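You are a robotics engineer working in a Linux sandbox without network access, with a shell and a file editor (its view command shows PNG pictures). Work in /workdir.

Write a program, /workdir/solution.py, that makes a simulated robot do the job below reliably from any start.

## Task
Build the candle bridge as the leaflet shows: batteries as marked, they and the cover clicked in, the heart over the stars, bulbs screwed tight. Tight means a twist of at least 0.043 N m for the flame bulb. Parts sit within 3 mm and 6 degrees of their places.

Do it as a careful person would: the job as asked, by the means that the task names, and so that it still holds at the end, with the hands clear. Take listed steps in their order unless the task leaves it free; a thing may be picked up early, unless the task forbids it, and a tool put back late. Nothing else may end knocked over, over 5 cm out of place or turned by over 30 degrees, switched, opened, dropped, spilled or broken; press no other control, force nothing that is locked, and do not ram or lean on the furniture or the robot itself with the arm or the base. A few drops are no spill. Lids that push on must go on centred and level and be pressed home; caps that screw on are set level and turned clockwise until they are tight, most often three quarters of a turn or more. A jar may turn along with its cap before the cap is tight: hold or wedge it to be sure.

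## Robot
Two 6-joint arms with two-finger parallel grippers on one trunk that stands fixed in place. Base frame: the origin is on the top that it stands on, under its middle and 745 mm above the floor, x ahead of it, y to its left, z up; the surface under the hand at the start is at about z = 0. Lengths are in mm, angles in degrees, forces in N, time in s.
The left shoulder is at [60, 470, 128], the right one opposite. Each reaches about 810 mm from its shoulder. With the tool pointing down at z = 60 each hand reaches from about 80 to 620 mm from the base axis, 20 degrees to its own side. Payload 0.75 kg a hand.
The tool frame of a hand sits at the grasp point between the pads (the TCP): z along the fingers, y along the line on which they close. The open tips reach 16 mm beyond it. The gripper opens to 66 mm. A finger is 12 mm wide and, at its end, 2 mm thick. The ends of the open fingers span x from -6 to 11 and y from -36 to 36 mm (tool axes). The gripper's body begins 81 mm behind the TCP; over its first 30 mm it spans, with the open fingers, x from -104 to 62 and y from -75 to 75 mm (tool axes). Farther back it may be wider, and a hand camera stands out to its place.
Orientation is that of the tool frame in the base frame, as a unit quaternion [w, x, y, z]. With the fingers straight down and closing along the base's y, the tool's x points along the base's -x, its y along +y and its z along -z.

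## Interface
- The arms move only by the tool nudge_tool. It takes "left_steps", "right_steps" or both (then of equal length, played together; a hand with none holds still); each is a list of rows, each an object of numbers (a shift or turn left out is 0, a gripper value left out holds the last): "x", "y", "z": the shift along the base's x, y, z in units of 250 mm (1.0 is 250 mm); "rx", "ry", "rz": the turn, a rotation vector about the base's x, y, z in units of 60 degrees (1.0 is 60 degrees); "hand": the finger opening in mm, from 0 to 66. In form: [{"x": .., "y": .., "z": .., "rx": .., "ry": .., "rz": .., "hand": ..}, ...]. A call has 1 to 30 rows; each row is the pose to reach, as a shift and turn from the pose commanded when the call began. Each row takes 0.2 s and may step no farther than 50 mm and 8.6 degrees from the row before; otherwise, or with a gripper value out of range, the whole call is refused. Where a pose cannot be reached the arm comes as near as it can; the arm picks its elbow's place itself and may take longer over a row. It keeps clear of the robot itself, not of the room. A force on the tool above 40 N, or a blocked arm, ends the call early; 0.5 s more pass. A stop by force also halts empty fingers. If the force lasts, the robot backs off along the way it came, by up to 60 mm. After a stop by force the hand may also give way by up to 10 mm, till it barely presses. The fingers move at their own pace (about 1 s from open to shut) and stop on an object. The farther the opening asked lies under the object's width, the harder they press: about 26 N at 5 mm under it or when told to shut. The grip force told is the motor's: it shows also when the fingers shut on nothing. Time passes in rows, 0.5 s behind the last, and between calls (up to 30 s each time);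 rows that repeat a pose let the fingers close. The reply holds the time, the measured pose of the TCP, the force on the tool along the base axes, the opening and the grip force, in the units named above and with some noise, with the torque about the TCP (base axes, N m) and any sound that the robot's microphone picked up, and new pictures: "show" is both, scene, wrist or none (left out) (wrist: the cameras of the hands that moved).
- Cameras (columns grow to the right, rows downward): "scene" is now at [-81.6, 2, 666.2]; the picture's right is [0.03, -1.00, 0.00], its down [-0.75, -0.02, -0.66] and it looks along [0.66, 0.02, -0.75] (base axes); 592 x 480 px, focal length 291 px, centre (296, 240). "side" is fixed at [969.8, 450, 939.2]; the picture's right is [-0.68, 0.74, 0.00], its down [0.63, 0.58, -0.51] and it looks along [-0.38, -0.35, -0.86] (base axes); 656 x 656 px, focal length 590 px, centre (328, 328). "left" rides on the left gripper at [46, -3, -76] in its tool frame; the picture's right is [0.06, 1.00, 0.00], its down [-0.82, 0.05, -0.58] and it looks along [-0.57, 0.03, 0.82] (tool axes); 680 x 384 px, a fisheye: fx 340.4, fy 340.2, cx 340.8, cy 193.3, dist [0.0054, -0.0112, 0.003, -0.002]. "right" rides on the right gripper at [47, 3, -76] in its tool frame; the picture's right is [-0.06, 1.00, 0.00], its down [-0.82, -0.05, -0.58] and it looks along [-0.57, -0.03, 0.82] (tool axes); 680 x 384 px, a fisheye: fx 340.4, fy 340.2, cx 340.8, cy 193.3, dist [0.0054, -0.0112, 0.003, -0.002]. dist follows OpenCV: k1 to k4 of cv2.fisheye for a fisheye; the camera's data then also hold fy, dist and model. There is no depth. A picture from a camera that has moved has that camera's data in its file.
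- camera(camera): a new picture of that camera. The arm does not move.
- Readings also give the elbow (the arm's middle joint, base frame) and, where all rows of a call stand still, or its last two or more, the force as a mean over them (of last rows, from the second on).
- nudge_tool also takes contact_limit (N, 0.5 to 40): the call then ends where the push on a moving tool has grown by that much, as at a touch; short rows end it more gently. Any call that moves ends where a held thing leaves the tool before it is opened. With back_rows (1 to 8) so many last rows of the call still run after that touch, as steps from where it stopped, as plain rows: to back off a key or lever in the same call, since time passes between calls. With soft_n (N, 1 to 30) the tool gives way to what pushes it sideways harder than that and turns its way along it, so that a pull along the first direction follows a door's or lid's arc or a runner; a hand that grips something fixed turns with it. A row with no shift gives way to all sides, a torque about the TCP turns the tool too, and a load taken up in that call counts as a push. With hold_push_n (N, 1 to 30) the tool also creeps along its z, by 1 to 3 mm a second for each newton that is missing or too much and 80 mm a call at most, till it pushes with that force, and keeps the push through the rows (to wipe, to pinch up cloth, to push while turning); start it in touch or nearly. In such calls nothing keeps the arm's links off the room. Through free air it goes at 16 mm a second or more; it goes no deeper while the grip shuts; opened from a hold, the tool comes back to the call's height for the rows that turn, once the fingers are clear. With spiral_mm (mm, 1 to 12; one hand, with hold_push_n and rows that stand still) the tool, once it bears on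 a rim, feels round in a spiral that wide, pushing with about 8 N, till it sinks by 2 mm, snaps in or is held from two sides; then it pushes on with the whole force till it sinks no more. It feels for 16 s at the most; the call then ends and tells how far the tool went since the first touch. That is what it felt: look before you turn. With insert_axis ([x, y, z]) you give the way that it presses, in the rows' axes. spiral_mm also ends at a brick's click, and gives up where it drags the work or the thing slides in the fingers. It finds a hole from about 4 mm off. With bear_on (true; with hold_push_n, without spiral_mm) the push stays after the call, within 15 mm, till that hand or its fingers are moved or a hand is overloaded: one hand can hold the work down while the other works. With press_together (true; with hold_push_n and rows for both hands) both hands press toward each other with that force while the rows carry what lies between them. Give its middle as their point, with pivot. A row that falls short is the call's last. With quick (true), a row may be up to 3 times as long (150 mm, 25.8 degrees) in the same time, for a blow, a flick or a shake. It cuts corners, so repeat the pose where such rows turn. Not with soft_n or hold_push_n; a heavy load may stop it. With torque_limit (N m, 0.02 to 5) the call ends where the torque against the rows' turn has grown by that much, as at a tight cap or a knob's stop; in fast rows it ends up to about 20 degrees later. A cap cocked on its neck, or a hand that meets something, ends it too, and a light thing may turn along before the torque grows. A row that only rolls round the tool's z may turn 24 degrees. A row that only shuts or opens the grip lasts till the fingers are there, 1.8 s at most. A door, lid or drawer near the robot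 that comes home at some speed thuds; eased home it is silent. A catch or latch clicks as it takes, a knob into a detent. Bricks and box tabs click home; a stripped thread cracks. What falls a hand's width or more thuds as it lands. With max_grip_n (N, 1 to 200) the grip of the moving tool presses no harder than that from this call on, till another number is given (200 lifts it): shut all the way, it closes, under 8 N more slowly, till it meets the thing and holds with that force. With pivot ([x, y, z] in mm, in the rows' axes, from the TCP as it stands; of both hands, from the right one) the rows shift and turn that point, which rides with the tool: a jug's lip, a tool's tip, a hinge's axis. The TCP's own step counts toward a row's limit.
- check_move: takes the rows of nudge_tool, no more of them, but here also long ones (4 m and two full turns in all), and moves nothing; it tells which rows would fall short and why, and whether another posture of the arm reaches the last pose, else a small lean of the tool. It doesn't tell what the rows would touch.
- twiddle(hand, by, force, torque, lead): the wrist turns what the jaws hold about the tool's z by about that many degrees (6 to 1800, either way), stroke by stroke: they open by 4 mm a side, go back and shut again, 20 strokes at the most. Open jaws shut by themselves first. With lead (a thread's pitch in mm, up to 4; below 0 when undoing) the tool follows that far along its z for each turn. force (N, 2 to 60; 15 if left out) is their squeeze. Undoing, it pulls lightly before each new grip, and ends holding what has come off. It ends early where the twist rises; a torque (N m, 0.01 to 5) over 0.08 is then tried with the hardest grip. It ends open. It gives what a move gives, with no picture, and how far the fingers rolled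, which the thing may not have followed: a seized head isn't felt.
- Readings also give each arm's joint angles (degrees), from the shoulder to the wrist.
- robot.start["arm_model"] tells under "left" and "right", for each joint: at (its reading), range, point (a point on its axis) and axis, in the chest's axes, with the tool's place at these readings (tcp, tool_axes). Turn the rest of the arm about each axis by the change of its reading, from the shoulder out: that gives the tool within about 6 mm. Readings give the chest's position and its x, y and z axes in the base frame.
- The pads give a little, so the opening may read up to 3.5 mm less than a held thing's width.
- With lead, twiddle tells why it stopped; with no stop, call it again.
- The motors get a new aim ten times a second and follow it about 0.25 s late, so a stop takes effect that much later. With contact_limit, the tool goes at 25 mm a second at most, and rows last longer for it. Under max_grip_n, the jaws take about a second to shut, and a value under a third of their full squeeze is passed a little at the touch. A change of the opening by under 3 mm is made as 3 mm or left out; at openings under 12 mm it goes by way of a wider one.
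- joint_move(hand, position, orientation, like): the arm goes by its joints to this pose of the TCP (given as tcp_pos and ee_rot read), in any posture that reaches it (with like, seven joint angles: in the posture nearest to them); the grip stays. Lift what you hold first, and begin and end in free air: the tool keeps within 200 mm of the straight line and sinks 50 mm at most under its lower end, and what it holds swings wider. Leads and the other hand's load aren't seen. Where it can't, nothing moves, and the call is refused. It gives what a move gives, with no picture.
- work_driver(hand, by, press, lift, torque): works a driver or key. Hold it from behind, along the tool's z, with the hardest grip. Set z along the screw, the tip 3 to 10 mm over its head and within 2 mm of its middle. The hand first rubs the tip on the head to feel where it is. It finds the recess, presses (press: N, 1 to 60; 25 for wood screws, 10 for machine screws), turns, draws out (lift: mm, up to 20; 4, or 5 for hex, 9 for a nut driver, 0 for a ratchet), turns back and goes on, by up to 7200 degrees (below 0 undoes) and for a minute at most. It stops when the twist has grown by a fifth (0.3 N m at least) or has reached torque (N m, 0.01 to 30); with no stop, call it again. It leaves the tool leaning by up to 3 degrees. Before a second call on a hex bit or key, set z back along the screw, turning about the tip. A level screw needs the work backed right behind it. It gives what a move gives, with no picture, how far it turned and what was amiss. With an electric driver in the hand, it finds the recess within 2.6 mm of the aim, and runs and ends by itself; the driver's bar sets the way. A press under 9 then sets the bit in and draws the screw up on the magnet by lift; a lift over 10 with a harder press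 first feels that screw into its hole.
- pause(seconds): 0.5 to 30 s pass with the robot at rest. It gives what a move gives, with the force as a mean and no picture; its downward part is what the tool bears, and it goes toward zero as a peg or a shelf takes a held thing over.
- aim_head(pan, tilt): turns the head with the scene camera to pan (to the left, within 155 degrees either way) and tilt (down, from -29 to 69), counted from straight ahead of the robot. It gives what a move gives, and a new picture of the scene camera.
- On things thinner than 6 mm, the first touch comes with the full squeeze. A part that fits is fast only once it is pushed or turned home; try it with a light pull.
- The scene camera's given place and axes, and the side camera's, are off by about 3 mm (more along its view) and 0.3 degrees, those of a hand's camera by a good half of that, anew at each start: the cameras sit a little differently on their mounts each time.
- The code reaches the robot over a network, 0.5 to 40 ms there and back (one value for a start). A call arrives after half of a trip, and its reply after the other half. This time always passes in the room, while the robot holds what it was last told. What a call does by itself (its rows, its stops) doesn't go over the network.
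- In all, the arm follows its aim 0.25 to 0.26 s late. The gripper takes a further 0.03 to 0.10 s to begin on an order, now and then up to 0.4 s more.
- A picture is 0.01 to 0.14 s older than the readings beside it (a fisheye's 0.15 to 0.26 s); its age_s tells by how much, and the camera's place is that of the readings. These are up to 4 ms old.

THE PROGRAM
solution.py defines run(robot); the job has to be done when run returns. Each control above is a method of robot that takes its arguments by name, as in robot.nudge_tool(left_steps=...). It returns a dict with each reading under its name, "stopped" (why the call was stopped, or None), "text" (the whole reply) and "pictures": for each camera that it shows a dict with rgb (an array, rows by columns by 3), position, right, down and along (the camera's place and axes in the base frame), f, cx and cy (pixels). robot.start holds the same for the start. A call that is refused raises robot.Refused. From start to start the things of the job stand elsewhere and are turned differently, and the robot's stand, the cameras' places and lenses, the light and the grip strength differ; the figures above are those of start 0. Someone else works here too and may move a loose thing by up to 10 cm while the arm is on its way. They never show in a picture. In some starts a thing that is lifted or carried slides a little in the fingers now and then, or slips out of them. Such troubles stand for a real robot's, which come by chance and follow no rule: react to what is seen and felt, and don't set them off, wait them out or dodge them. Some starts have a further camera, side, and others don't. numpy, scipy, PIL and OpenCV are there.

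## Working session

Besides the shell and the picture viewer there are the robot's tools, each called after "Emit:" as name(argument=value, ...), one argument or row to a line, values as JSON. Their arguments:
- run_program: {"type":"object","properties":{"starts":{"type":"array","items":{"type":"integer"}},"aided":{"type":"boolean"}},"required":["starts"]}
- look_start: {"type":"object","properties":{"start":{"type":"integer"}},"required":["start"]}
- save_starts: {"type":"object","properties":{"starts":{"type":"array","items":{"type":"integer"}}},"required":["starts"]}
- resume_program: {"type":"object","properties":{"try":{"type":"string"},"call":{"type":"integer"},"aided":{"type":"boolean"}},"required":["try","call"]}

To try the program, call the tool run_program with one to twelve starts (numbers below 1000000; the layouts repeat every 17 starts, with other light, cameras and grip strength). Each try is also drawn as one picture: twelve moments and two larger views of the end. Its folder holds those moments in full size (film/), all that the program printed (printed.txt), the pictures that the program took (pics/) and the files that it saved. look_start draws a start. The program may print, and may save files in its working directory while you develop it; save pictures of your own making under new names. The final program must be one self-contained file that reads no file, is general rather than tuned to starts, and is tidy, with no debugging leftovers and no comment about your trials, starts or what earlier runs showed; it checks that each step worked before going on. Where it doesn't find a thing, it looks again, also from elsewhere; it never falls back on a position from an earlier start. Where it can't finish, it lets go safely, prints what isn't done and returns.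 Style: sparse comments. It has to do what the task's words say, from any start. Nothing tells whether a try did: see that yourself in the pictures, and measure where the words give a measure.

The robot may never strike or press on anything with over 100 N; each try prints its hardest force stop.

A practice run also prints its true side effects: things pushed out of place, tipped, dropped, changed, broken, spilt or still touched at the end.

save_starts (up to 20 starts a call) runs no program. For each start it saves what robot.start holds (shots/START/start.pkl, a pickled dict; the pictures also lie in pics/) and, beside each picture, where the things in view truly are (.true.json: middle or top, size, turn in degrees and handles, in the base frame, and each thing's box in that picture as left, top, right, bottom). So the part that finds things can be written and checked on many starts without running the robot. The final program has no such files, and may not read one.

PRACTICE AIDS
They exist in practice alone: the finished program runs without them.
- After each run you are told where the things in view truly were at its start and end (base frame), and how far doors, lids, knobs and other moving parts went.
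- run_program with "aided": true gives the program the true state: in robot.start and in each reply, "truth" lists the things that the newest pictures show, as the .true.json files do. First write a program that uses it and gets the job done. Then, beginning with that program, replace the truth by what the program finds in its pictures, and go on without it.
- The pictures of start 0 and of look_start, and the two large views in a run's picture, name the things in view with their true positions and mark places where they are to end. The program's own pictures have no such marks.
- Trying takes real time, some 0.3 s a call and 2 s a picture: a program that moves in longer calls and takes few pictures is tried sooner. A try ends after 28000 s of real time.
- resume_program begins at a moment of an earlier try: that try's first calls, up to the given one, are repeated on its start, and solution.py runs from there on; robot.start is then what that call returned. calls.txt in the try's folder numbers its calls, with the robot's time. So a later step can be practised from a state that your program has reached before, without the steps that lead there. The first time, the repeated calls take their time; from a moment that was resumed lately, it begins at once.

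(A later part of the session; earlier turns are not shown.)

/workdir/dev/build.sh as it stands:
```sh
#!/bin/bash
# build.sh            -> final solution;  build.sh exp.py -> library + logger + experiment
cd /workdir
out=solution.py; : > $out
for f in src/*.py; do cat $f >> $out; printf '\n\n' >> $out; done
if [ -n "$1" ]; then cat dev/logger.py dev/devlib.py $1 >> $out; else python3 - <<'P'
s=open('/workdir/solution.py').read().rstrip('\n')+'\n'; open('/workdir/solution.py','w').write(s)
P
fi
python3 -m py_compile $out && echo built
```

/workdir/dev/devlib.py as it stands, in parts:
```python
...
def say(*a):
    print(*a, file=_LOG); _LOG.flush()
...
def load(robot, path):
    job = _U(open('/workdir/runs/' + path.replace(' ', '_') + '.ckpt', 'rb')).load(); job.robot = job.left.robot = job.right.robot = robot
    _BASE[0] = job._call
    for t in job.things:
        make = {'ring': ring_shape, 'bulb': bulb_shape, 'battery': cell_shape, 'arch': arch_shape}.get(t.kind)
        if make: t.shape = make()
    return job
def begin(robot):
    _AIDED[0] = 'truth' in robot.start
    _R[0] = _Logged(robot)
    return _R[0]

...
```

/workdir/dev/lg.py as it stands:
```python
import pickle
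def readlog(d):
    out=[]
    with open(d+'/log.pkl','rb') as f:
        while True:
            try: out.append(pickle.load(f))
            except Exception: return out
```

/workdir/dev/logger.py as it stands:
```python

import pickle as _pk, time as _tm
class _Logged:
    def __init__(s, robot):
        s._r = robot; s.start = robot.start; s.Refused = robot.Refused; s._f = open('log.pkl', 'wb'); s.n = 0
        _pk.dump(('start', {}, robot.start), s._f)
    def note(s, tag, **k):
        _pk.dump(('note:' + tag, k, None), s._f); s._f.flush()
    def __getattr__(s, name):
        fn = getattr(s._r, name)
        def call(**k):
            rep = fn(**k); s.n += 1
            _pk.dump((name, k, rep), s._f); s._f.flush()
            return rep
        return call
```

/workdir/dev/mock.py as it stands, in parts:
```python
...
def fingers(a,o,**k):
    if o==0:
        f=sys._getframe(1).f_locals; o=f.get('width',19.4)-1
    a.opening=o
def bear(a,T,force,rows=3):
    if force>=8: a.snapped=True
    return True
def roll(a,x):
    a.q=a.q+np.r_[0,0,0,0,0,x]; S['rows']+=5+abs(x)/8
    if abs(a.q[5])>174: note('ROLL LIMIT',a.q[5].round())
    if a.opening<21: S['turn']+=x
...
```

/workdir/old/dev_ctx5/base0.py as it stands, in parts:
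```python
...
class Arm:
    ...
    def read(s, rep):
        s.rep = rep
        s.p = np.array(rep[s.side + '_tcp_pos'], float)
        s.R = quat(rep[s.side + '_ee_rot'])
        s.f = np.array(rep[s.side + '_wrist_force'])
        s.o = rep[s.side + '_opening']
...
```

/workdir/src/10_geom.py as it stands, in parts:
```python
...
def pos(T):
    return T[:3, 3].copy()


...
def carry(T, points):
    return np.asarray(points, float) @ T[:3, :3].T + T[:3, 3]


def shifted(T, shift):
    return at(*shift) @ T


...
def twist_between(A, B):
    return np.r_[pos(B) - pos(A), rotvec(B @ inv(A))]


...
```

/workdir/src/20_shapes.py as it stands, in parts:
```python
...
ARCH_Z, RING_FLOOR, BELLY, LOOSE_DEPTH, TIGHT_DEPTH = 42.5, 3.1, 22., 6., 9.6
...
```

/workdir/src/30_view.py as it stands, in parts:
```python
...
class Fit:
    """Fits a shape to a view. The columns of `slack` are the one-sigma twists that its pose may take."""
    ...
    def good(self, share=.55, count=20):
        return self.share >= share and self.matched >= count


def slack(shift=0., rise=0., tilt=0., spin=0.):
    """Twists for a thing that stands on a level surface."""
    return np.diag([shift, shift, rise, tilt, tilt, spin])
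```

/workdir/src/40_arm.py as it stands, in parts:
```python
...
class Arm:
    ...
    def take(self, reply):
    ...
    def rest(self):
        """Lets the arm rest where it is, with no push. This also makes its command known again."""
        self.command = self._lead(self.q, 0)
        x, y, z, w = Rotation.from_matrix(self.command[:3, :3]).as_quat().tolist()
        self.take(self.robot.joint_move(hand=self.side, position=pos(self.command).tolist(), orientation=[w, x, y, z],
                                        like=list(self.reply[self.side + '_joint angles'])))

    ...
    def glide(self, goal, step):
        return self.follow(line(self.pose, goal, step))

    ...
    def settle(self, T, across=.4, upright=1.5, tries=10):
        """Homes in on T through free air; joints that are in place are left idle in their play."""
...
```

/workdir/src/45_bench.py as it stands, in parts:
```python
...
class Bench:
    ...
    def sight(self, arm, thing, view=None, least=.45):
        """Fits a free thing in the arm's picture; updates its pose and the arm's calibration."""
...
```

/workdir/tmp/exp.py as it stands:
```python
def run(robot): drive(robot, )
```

View /workdir/tmp/m.png

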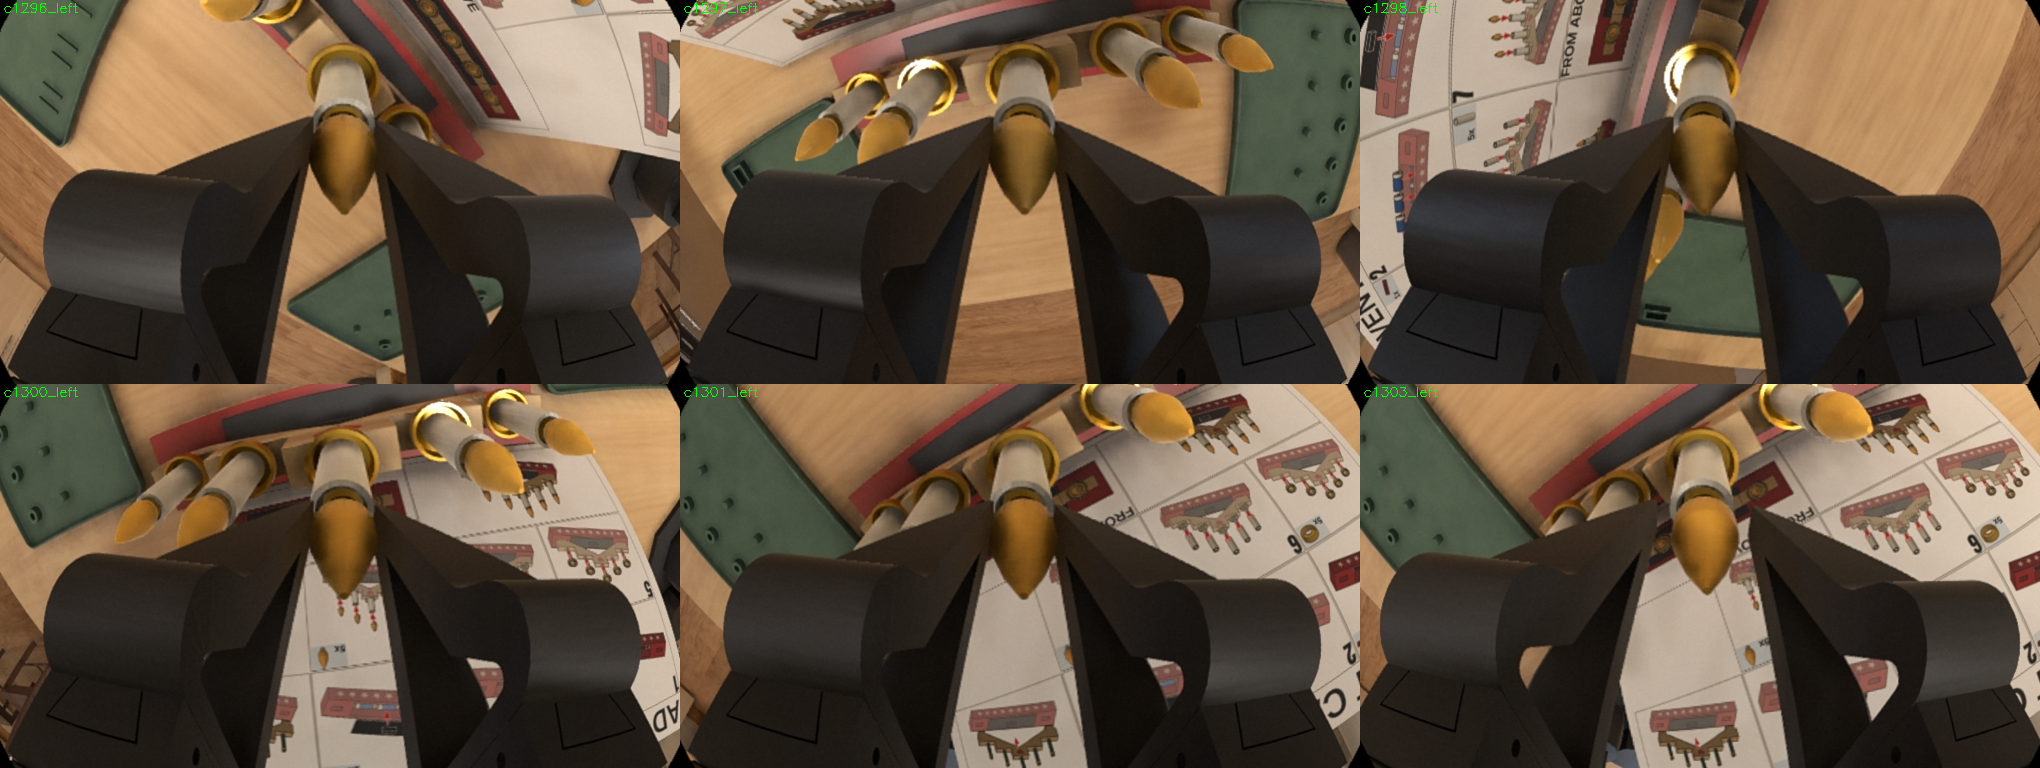

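```bash
cd /workdir
cat > tmp/exp56.py <<'E'
def run(robot):
    robot = begin(robot)
    job = load(robot, '034_start56/bulb 3'); arm = job.left
    arm.take(robot.start); arm.rest(); bulb = job.parts['bulb'][2]
    def look(tag):
        view = arm.look(); job.sight(arm, job.plinth, view)
        fit = Fit(view, bulb.shape, bulb.pose, slack(3, 3, 6, 0), camera=False)
        say(tag, 'BULB', twist_between(bulb.pose, fit.pose), fit.matched, fit.seen, 'open', arm.opening); return fit
    R0 = arm.pose
    for h, dx in ((1.5, 0), (3, 0), (3, 2.5), (1.5, -3), (5, 0), (5, 2.5)):
        f = look('before')
        if not f.good(.45, 15): break
        T = shifted(R0, carry(f.pose, Z * BELLY) - carry(R0, Z * 10))
        arm.settle(T, .35, 1.); arm.fingers(0, max_grip_n=10)
        arm.glide(shifted(T, (dx, 0, h)), 2.)
        look('lifted %s %s' % (h, dx))
        arm.roll(60); arm.roll(60)
        look('rolled')
        arm.roll(-60); arm.roll(-64)
        arm.glide(T, 2.); arm.rest()
        arm.fingers(28)
    look('end')
E
dev/build.sh tmp/exp56.py
```

```text
built
```

Emit:
resume_program(
  try="034_start56",
  call=1293,
)

```text
start 56: the program ran to its end; ended at 2417 s after 83 calls; force stops 0; side effects: none; picture: runs/036_start56/film.png
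truly, at the start (base frame, mm): candle plinth middle [449.0, 59.0, 21.0], turned 79.0 degrees; stepped arch middle [491.0, -349.0, 101.0], turned -177.0 degrees; drip ring middle [611.0, 314.0, 10.0], turned 89.0 degrees; candle sleeve middle [613.0, 389.0, 37.0], turned 89.0 degrees; drip ring middle [547.0, 316.0, 10.0], turned 89.0 degrees; candle sleeve middle [549.0, 391.0, 37.0], turned 89.0 degrees; drip ring middle [483.0, 317.0, 10.0], turned 89.0 degrees; candle sleeve middle [485.0, 392.0, 37.0], turned 89.0 degrees; drip ring middle [419.0, 319.0, 10.0], turned 89.0 degrees; candle sleeve middle [421.0, 394.0, 37.0], turned 89.0 degrees; drip ring middle [355.0, 321.0, 10.0], turned 89.0 degrees; candle sleeve middle [357.0, 396.0, 37.0], turned 89.0 degrees; blue battery middle [597.0, -182.0, 17.0], turned 93.0 degrees; blue battery middle [527.0, -186.0, 17.0], turned 93.0 degrees; blue battery middle [457.0, -190.0, 17.0], turned 93.0 degrees; battery cover middle [486.0, -272.0, 15.0], turned -177.0 degrees
truly, at the end (base frame, mm): candle plinth middle [319.0, 55.0, 21.0], turned 87.0 degrees; stepped arch middle [318.0, 56.0, 121.0], turned 87.0 degrees; drip ring middle [319.0, 56.0, 153.0], turned 7.0 degrees; candle sleeve middle [318.0, 56.0, 183.0], turned -10.0 degrees; drip ring middle [315.0, -4.0, 118.0], turned 14.0 degrees; candle sleeve middle [316.0, -4.0, 148.0], turned 13.0 degrees; drip ring middle [322.0, 116.0, 118.0], turned 19.0 degrees; candle sleeve middle [322.0, 116.0, 148.0], turned 20.0 degrees; drip ring middle [312.0, -64.0, 83.0], turned -1.0 degrees; candle sleeve middle [313.0, -64.0, 113.0], turned 13.0 degrees; drip ring middle [324.0, 176.0, 83.0], turned 19.0 degrees; candle sleeve middle [325.0, 176.0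, 113.0], turned 22.0 degrees; battery cover middle [319.0, 55.0, 48.0], turned 87.0 degrees; flame bulb middle [273.0, 104.0, 21.0], turned -150.0 degrees; flame bulb middle [315.0, -4.0, 197.0], turned -27.0 degrees; flame bulb middle [321.0, 116.0, 197.0], turned -37.0 degrees
```

```bash
cd /workdir; grep -v "fit<sight" runs/036_start56/notes.txt | cut -c1-170
```

```text
1282    fit 2 look<<module> 65/73 wk 0.84 moved [ 0.1 -0.3 -0.  -0.6 -0.3 -0. ]
before BULB [ 0.1 -0.3 -0.  -0.6 -0.3 -0. ] 65 73 open 30.1
1292 settle False [ 0.3 -1.1 -1.1 -0.3 -0.2 -0. ] l [312.8  52.6 240.7] F [  7.4 -11.6   6.4] tq -0.03 open 30.1   
1293 fingers 0 l [311.4  53.4 243.1] F [-2.2  3.5 -1. ] tq 0.04 open 18.0   
1294 glide<<module> miss [-0.4 -0.1  0.9] l [312.1  53.5 244.2] F [-4.9  8.1 -4.5] tq 0.05 open 18.0   
1295    fit 4 look<<module> 51/52 wk 0.87 moved [-0.5 -0.2  2.3 -0.2 -0.4  0. ]
lifted 1.5 0 BULB [-0.5 -0.2  2.3 -0.2 -0.4  0. ] 51 52 open 18.0
1296 roll 60.0 twist 0.019 [313.8  53.9 243.8] 18.0 
1297 roll 60.0 twist -0.028 [313.2  52.9 242.9] 18.0 
1298    fit 6 look<<module> 53/54 wk 0.88 moved [ 0.3 -0.5  0.7 -0.8 -1.   0. ]
rolled BULB [ 0.3 -0.5  0.7 -0.8 -1.   0. ] 53 54 open 18.0
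1299 roll -60.0 twist -0.110 [313.6  53.6 240.4] 18.0 
1300 roll -64.0 twist -0.060 [312.4  53.6 240.6] 17.7 
1301 glide<<module> miss [ 0.8 -0.7  2.2] l [313.3  53.  244.1] F [ 0.3 -1.2  2.7] tq 0.04 open 17.7   
1303 fingers 28 l [313.6  52.7 243.2] F [ 5.7 -8.7  4.1] tq 0.02 open 27.9   
1304    fit 8 look<<module> 66/74 wk 0.83 moved [ 0.1 -0.1  0.  -0.1 -0.2  0. ]
before BULB [ 0.1 -0.1  0.  -0.1 -0.2  0. ] 66 74 open 27.9
1314 settle False [ 0.1 -1.2 -1.5 -0.2 -0.1 -0.2] l [312.8  52.6 240.4] F [ 3.7 -6.4  2. ] tq 0.01 open 27.9   
1315 fingers 0 l [312.4  53.7 241.5] F [-2.1  2.8 -1. ] tq 0.03 open 17.7   
1316 glide<<module> miss [0.4 0.4 2.1] l [313.1  54.2 247.1] F [-8.2 14.8 -8.6] tq -0.05 open 17.7   
1317    fit 10 look<<module> 36/50 wk 0.52 moved [-0.1  0.2  5.1 -3.2 -0.4  0. ]
lifted 3 0 BULB [-0.1  0.2  5.1 -3.2 -0.4  0. ] 36 50 open 17.7
1318 roll 60.0 twist 0.030 [313.6  53.5 243.8] 17.7 
1319 roll 60.0 twist 0.040 [312.8  54.1 245.2] 17.7 
1320    fit 12 look<<module> 50/52 wk 0.82 moved [-0.3  0.9  4.2 -0.6 -0.1 -0. ]
rolled BULB [-0.3  0.9  4.2 -0.6 -0.1 -0. ] 50 52 open 17.7
1321 roll -60.0 twist 0.029 [313.1  54.  243.1] 17.7 
1322 roll -64.0 twist -0.050 [313.7  53.9 244.4] 17.7 
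1323 glide<<module> miss [-0.5 -0.5 -1.6] l [312.2  53.3 240.4] F [  6.8 -10.3   2. ] tq 0.04 open 17.7   
1325 fingers 28 l [313.4  52.7 239.4] F [  8.5 -13.6   7.6] tq -0.04 open 27.9   
1326    fit 14 look<<module> 64/72 wk 0.85 moved [-0.1 -0.2  0.4  0.   0.1 -0. ]
before BULB [-0.1 -0.2  0.4  0.   0.1 -0. ] 64 72 open 27.9
1336 settle False [ 0.4 -1.  -1.  -0.2 -0.1 -0. ] l [313.3  52.3 241.3] F [  6.8 -11.3   6.6] tq -0.00 open 27.9   
1337 fingers 0 l [313.1  52.3 239.9] F [  6.6 -10.5   5.5] tq -0.03 open 17.7   
1338 glide<<module> miss [-0.3 -0.2  1.9] l [315.2  53.2 247.2] F [-9.2 14.9 -8.7] tq 0.01 open 17.7   
1339    fit 16 look<<module> 45/52 wk 0.79 moved [ 1.2  0.6  7.1 -1.3 -0.6 -0. ]
lifted 3 2.5 BULB [ 1.2  0.6  7.1 -1.3 -0.6 -0. ] 45 52 open 17.7
1340 roll 60.0 twist -0.000 [316.7  53.1 246.8] 17.7 
1341 roll 60.0 twist 0.049 [316.3  53.5 244.4] 17.7 
1342    fit 18 look<<module> 51/52 wk 0.87 moved [ 4.4  1.1  5.5 -1.1 -0.2 -0. ]
rolled BULB [ 4.4  1.1  5.5 -1.1 -0.2 -0. ] 51 52 open 17.7
1343 roll -60.0 twist -0.040 [316.4  53.4 245.5] 17.7 
1344 roll -64.0 twist -0.011 [317.   53.5 244.5] 17.7 
1345 glide<<module> miss [-0.4  0.1  0.4] l [312.5  53.5 242.6] F [  8.1 -13.4   4.5] tq 0.01 open 17.7   
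1347 fingers 28 l [313.1  52.9 242.3] F [  6.  -10.1   5. ] tq -0.04 open 27.6   
1348    fit 20 look<<module> 63/72 wk 0.81 moved [-0.1 -0.   0.6  0.6  0.4  0. ]
before BULB [-0.1 -0.   0.6  0.6  0.4  0. ] 63 72 open 27.6
1350 settle True [-0.   0.3  0.7 -0.1  0.2 -0. ] l [312.7  53.7 243.2] F [-3.   5.6 -6. ] tq -0.05 open 27.6   
1351 fingers 0 l [312.9  53.6 243.5] F [-1.1  2.3 -1.6] tq 0.00 open 17.7   
1352 glide<<module> miss [ 2.4  0.1 -0.4] l [312.1  53.5 243.6] F [ 3.7 -4.3 -0.9] tq -0.03 open 17.7   
1353    fit 22 look<<module> 47/49 wk 0.89 moved [-0.2  0.3  0.4  0.7  0.4 -0. ]
lifted 1.5 -3 BULB [-0.2  0.3  0.4  0.7  0.4 -0. ] 47 49 open 17.7
1354 roll 60.0 twist 0.030 [308.2  53.6 243.2] 17.7 
1355 roll 60.0 twist 0.021 [307.8  53.5 244.1] 17.7 
1356    fit 24 look<<module> 47/49 wk 0.83 moved [-0.  -0.1  0.3 -0.2 -0.3 -0. ]
rolled BULB [-0.  -0.1  0.3 -0.2 -0.3 -0. ] 47 49 open 17.7
1357 roll -60.0 twist -0.038 [308.   54.  243.9] 17.7 
1358 roll -64.0 twist -0.051 [308.1  54.3 247.6] 17.7 
1359 glide<<module> miss [ 0.4 -1.2  3.3] l [313.2  52.2 245.8] F [-4.2  7.  -1.2] tq 0.01 open 17.7   
1361 HEARD thud
1361 fingers 28 l [313.3  51.7 245.9] F [ 2.6 -4.7  1.5] tq 0.01 open 27.9   thud
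1362    fit 26 look<<module> 18/59 wk 0.09 moved [-3.9  1.2  2.  -1.3 -3.8  0. ]
before BULB [-3.9  1.2  2.  -1.3 -3.8  0. ] 18 59 open 27.9
1363    fit 28 look<<module> 13/71 wk 0.08 moved [ 1.7 -1.5 -0.6  3.7  2.7  0. ]
end BULB [ 1.7 -1.5 -0.6  3.7  2.7  0. ] 13 71 open 27.9
```

```bash
cd /workdir && cat > tmp/exp56.py <<'E'
def run(robot):
    robot = begin(robot)
    job = load(robot, '034_start56/bulb 3'); arm = job.left
    arm.take(robot.start); arm.rest(); bulb = job.parts['bulb'][2]
    def look(tag):
        view = arm.look(); job.sight(arm, job.plinth, view)
        fit = Fit(view, bulb.shape, bulb.pose, slack(3, 3, 6, 0), camera=False)
        say(tag, 'BULB', twist_between(bulb.pose, fit.pose), fit.matched, fit.seen, 'open', arm.opening); return fit
    R0 = arm.pose
    for force in (6, 2, 4, 8) * 4:
        f = look('before')
        if not f.good(.45, 15): break
        T = shifted(R0, carry(f.pose, Z * BELLY) - carry(R0, Z * 10))
        arm.settle(T, .35, 1.); arm.fingers(0, max_grip_n=10); p0 = pos(arm.pose)
        arm.bear(arm.pose, force); d = [pos(arm.pose) - p0]
        for _ in range(2): arm.roll(60); d.append(pos(arm.pose) - p0)
        f = look('rolled')
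        say('RES', force, *d, twist_between(bulb.pose, f.pose), arm.opening)
        arm.roll(-60); arm.roll(-55)
        arm.rest()
        arm.fingers(28)
    look('end')
E
dev/build.sh tmp/exp56.py
```

```text
built
```

Emit:
resume_program(
  try="034_start56",
  call=1293,
)

```text
start 56: the program ran to its end; ended at 2697 s after 273 calls; force stops 0; side effects: none; picture: runs/037_start56/film.png
truly, at the start (base frame, mm): candle plinth middle [449.0, 59.0, 21.0], turned 79.0 degrees; stepped arch middle [491.0, -349.0, 101.0], turned -177.0 degrees; drip ring middle [611.0, 314.0, 10.0], turned 89.0 degrees; candle sleeve middle [613.0, 389.0, 37.0], turned 89.0 degrees; drip ring middle [547.0, 316.0, 10.0], turned 89.0 degrees; candle sleeve middle [549.0, 391.0, 37.0], turned 89.0 degrees; drip ring middle [483.0, 317.0, 10.0], turned 89.0 degrees; candle sleeve middle [485.0, 392.0, 37.0], turned 89.0 degrees; drip ring middle [419.0, 319.0, 10.0], turned 89.0 degrees; candle sleeve middle [421.0, 394.0, 37.0], turned 89.0 degrees; drip ring middle [355.0, 321.0, 10.0], turned 89.0 degrees; candle sleeve middle [357.0, 396.0, 37.0], turned 89.0 degrees; blue battery middle [597.0, -182.0, 17.0], turned 93.0 degrees; blue battery middle [527.0, -186.0, 17.0], turned 93.0 degrees; blue battery middle [457.0, -190.0, 17.0], turned 93.0 degrees; battery cover middle [486.0, -272.0, 15.0], turned -177.0 degrees
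truly, at the end (base frame, mm): candle plinth middle [319.0, 55.0, 21.0], turned 87.0 degrees; stepped arch middle [318.0, 56.0, 121.0], turned 87.0 degrees; drip ring middle [318.0, 56.0, 153.0], turned 5.0 degrees; candle sleeve middle [319.0, 56.0, 183.0], turned 0.0 degrees; drip ring middle [315.0, -3.0, 118.0], turned 13.0 degrees; candle sleeve middle [315.0, -4.0, 148.0], turned 11.0 degrees; drip ring middle [321.0, 116.0, 118.0], turned 20.0 degrees; candle sleeve middle [321.0, 116.0, 148.0], turned 18.0 degrees; drip ring middle [312.0, -63.0, 83.0], turned -1.0 degrees; candle sleeve middle [312.0, -64.0, 113.0], turned 14.0 degrees; drip ring middle [324.0, 177.0, 83.0], turned 19.0 degrees; candle sleeve middle [324.0, 176.0, 113.0], turned 21.0 degrees; battery cover middle [319.0, 55.0, 48.0], turned 87.0 degrees; flame bulb middle [318.0, 56.0, 237.0], turned -73.0 degrees; flame bulb middle [315.0, -4.0, 197.0], turned -27.0 degrees; flame bulb middle [321.0, 116.0, 197.0], turned -38.0 degrees
```

```bash
cd /workdir; grep "RES\|TROUBLE\|HEARD\|STOPPED" runs/037_start56/notes.txt | sort -s -k2,2n | cut -c1-170; grep "roll 60" runs/037_start56/notes.txt | awk '{printf "%s ", $5}'
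```

```text
RES 2 [0. 0. 0.] [-0.4 -0.2 -0.3] [-1.5 -0.6 -0.1] [ 0.5 -0.3 -0.5 -0.3 -0.1  0. ] 18.0
RES 2 [0.2 0.  0.1] [-1.  -0.2 -0.6] [-3.  -0.4  0. ] [ 0.5 -0.3 -0.5 -0.3 -0.   0. ] 18.0
RES 2 [-0.2 -0.   0. ] [-0.8 -0.4 -0.2] [-4.  -1.5  0.2] [ 0.3 -0.4 -0.3 -0.5 -0.  -0. ] 17.7
RES 2 [-0.9  0.1 -0.1] [-3.1  0.4  0.3] [-3.5 -1.2 -0.4] [ 0.6 -0.5 -0.9 -0.4  0.2 -0. ] 18.0
RES 4 [-0.4  0.1 -0. ] [-1.7  0.3 -0.5] [-1.7  0.1 -0.9] [ 0.6 -0.4 -0.9 -0.3  0.4 -0. ] 17.7
RES 4 [-0.2 -0.1  0.1] [-1.7  0.5 -0.6] [-0.9  1.1 -0.7] [ 0.4 -0.2 -0.4 -0.1 -0.  -0. ] 18.0
RES 4 [-0.3  0.   0. ] [-2.5  0.6  0. ] [-2.7 -0.2 -0.6] [ 0.7 -0.5 -1.  -0.4  0.1 -0. ] 18.0
RES 4 [ 0.2  0.  -0.1] [-2.1  1.3  0.9] [-2.4 -0.5 -0.6] [ 0.5 -0.4 -0.8 -0.3  0.1  0. ] 17.7
RES 6 [-0.3  0.1 -0. ] [-3.1  0.4 -0.3] [-3.8  0.3 -0.7] [ 0.4 -0.3 -0.4 -0.3 -0.1  0. ] 18.0
RES 6 [ 0.5 -0.  -0.1] [ 0.  -0.  -0.4] [-0.2  0.1 -1. ] [ 0.8 -0.6 -1.1 -0.4  0.4 -0. ] 17.7
RES 6 [ 0.9 -0.2 -0.1] [-1.8 -0.3 -0.5] [-5.2 -0.8 -0.1] [ 0.1 -0.1 -0.4 -0.   0.2  0. ] 17.7
RES 6 [ 0.  -0.  -0.1] [-0.8 -0.2 -0.5] [-3.4  0.1 -0.6] [ 0.4 -0.4 -0.4 -0.4 -0.  -0. ] 18.0
RES 8 [-0.5  0.1 -0.1] [-1.5  0.2 -0.4] [-2.5 -0.2 -0.7] [ 0.8 -0.5 -1.2 -0.3  0.3 -0. ] 17.7
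RES 8 [ 0.4  0.  -0.1] [-2.   0.2 -0.7] [-0.8  0.6 -1.2] [ 1.  -0.6 -1.3 -0.4  0.3 -0. ] 18.0
RES 8 [-1.4 -0.6 -0.5] [-2.4 -0.8 -0.9] [-4.6 -1.6 -1.3] [ 0.6 -0.3 -0.8 -0.2  0.1  0. ] 18.0
RES 8 [0.1 0.  0. ] [-0.3 -0.1 -0.6] [-3.5 -0.4 -1.1] [ 0.5 -0.3 -0.5 -0.2 -0.1 -0. ] 17.7
0.046 -0.008 0.031 -0.010 0.103 0.042 0.011 0.031 0.019 0.029 0.008 -0.009 0.022 0.040 0.030 0.010 0.049 0.019 0.018 0.081 0.029 0.071 0.010 0.082 0.010 0.080 0.030 0.001 0.000 0.011 0.050 0.022 
```

```bash
cd /workdir && cat > dev/ecc.py <<'E'
import sys,re; sys.path.insert(0,'/workdir/dev')
from tools import *
out=[]
for d in sorted(glob.glob('/workdir/runs/034_start*')):
    L=readlog(d); lines=open(d+'/notes.txt').read().split('\n')
    cur=None; S=None
    for l in lines:
        if l.startswith('STEP'): cur=l[-1] if 'tightening' in l else None
        if not cur: continue
        m=re.match(r'(\d+) fingers 0 ([lr]) \[([^\]]*)\]',l)
        if m: S=[(int(m[1]),np.array(m[3].split(),float))]; side='left' if m[2]=='l' else 'right'
        m=re.match(r'(\d+) roll (\S+) twist \S+ \[([^\]]*)\]',l)
        if m and S:
            if float(m[2])>0: S.append((int(m[1]),np.array(m[3].split(),float)))
            else:
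                def R(c):
                    w,x,y,z=L[c][2][side+'_ee_rot']; return Rotation.from_quat([x,y,z,w]).as_matrix()[:2,:2]
                A=np.vstack([R(S[0][0])-R(c) for c,p in S[1:]]); b=np.concatenate([(p-S[0][1])[:2] for c,p in S[1:]])
                if np.abs(A).max()>1.5:
                    e=np.linalg.lstsq(A,b,rcond=None)[0]; out.append((d[-2:],side,cur,*e,np.std(b-A@e),np.std(b)))
                S=None
import collections
G=collections.defaultdict(list)
for o in out: G[o[0],o[1]].append(o[3:])
for k,v in G.items(): v=np.array(v); print(k,len(v),v.mean(0),v.std(0)[:2])
E
python3 dev/ecc.py
```

```text
('51', 'left') 11 [0.06 1.03 0.79 1.03] [0.53 0.9 ]
('51', 'right') 8 [-0.25 -0.15  0.53  0.7 ] [0.74 0.22]
('52', 'left') 13 [0.19 0.89 0.61 0.89] [0.42 0.82]
('52', 'right') 10 [-0.1  -0.64  0.77  1.13] [0.85 0.52]
('53', 'left') 13 [0.14 0.68 0.58 0.77] [0.37 0.63]
('53', 'right') 8 [-0.31 -0.57  0.84  0.98] [0.6  0.49]
('54', 'left') 19 [0.03 0.94 0.62 0.94] [0.46 0.76]
('54', 'right') 4 [-0.05  0.04  0.28  0.35] [0.52 0.19]
('55', 'left') 16 [-0.27  0.48  0.7   0.97] [0.6  0.68]
('55', 'right') 5 [0.11 0.04 0.24 0.48] [0.5  0.15]
('56', 'left') 10 [0.07 0.58 0.64 0.85] [0.39 0.85]
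('56', 'right') 10 [-0.15 -0.49  0.63  0.83] [0.67 0.5 ]
('58', 'left') 12 [0.36 1.06 0.8  1.03] [0.42 0.83]
('58', 'right') 9 [-0.18 -0.5   0.64  0.86] [0.73 0.42]
('59', 'left') 16 [0.02 0.61 0.59 0.88] [0.57 0.83]
('59', 'right') 4 [ 0.46 -0.57  0.49  1.04] [0.58 0.61]
('60', 'left') 17 [0.09 0.66 0.57 0.77] [0.47 0.74]
('60', 'right') 5 [-0.24 -0.33  0.67  0.81] [0.46 0.24]
('61', 'left') 14 [-0.    0.89  0.63  0.77] [0.56 0.68]
('61', 'right') 9 [-0.35 -0.43  0.69  0.89] [0.4  0.67]
('62', 'left') 18 [0.18 0.96 0.62 0.85] [0.52 0.62]
('62', 'right') 4 [-0.4  -0.51  0.68  0.84] [0.1  0.56]
```

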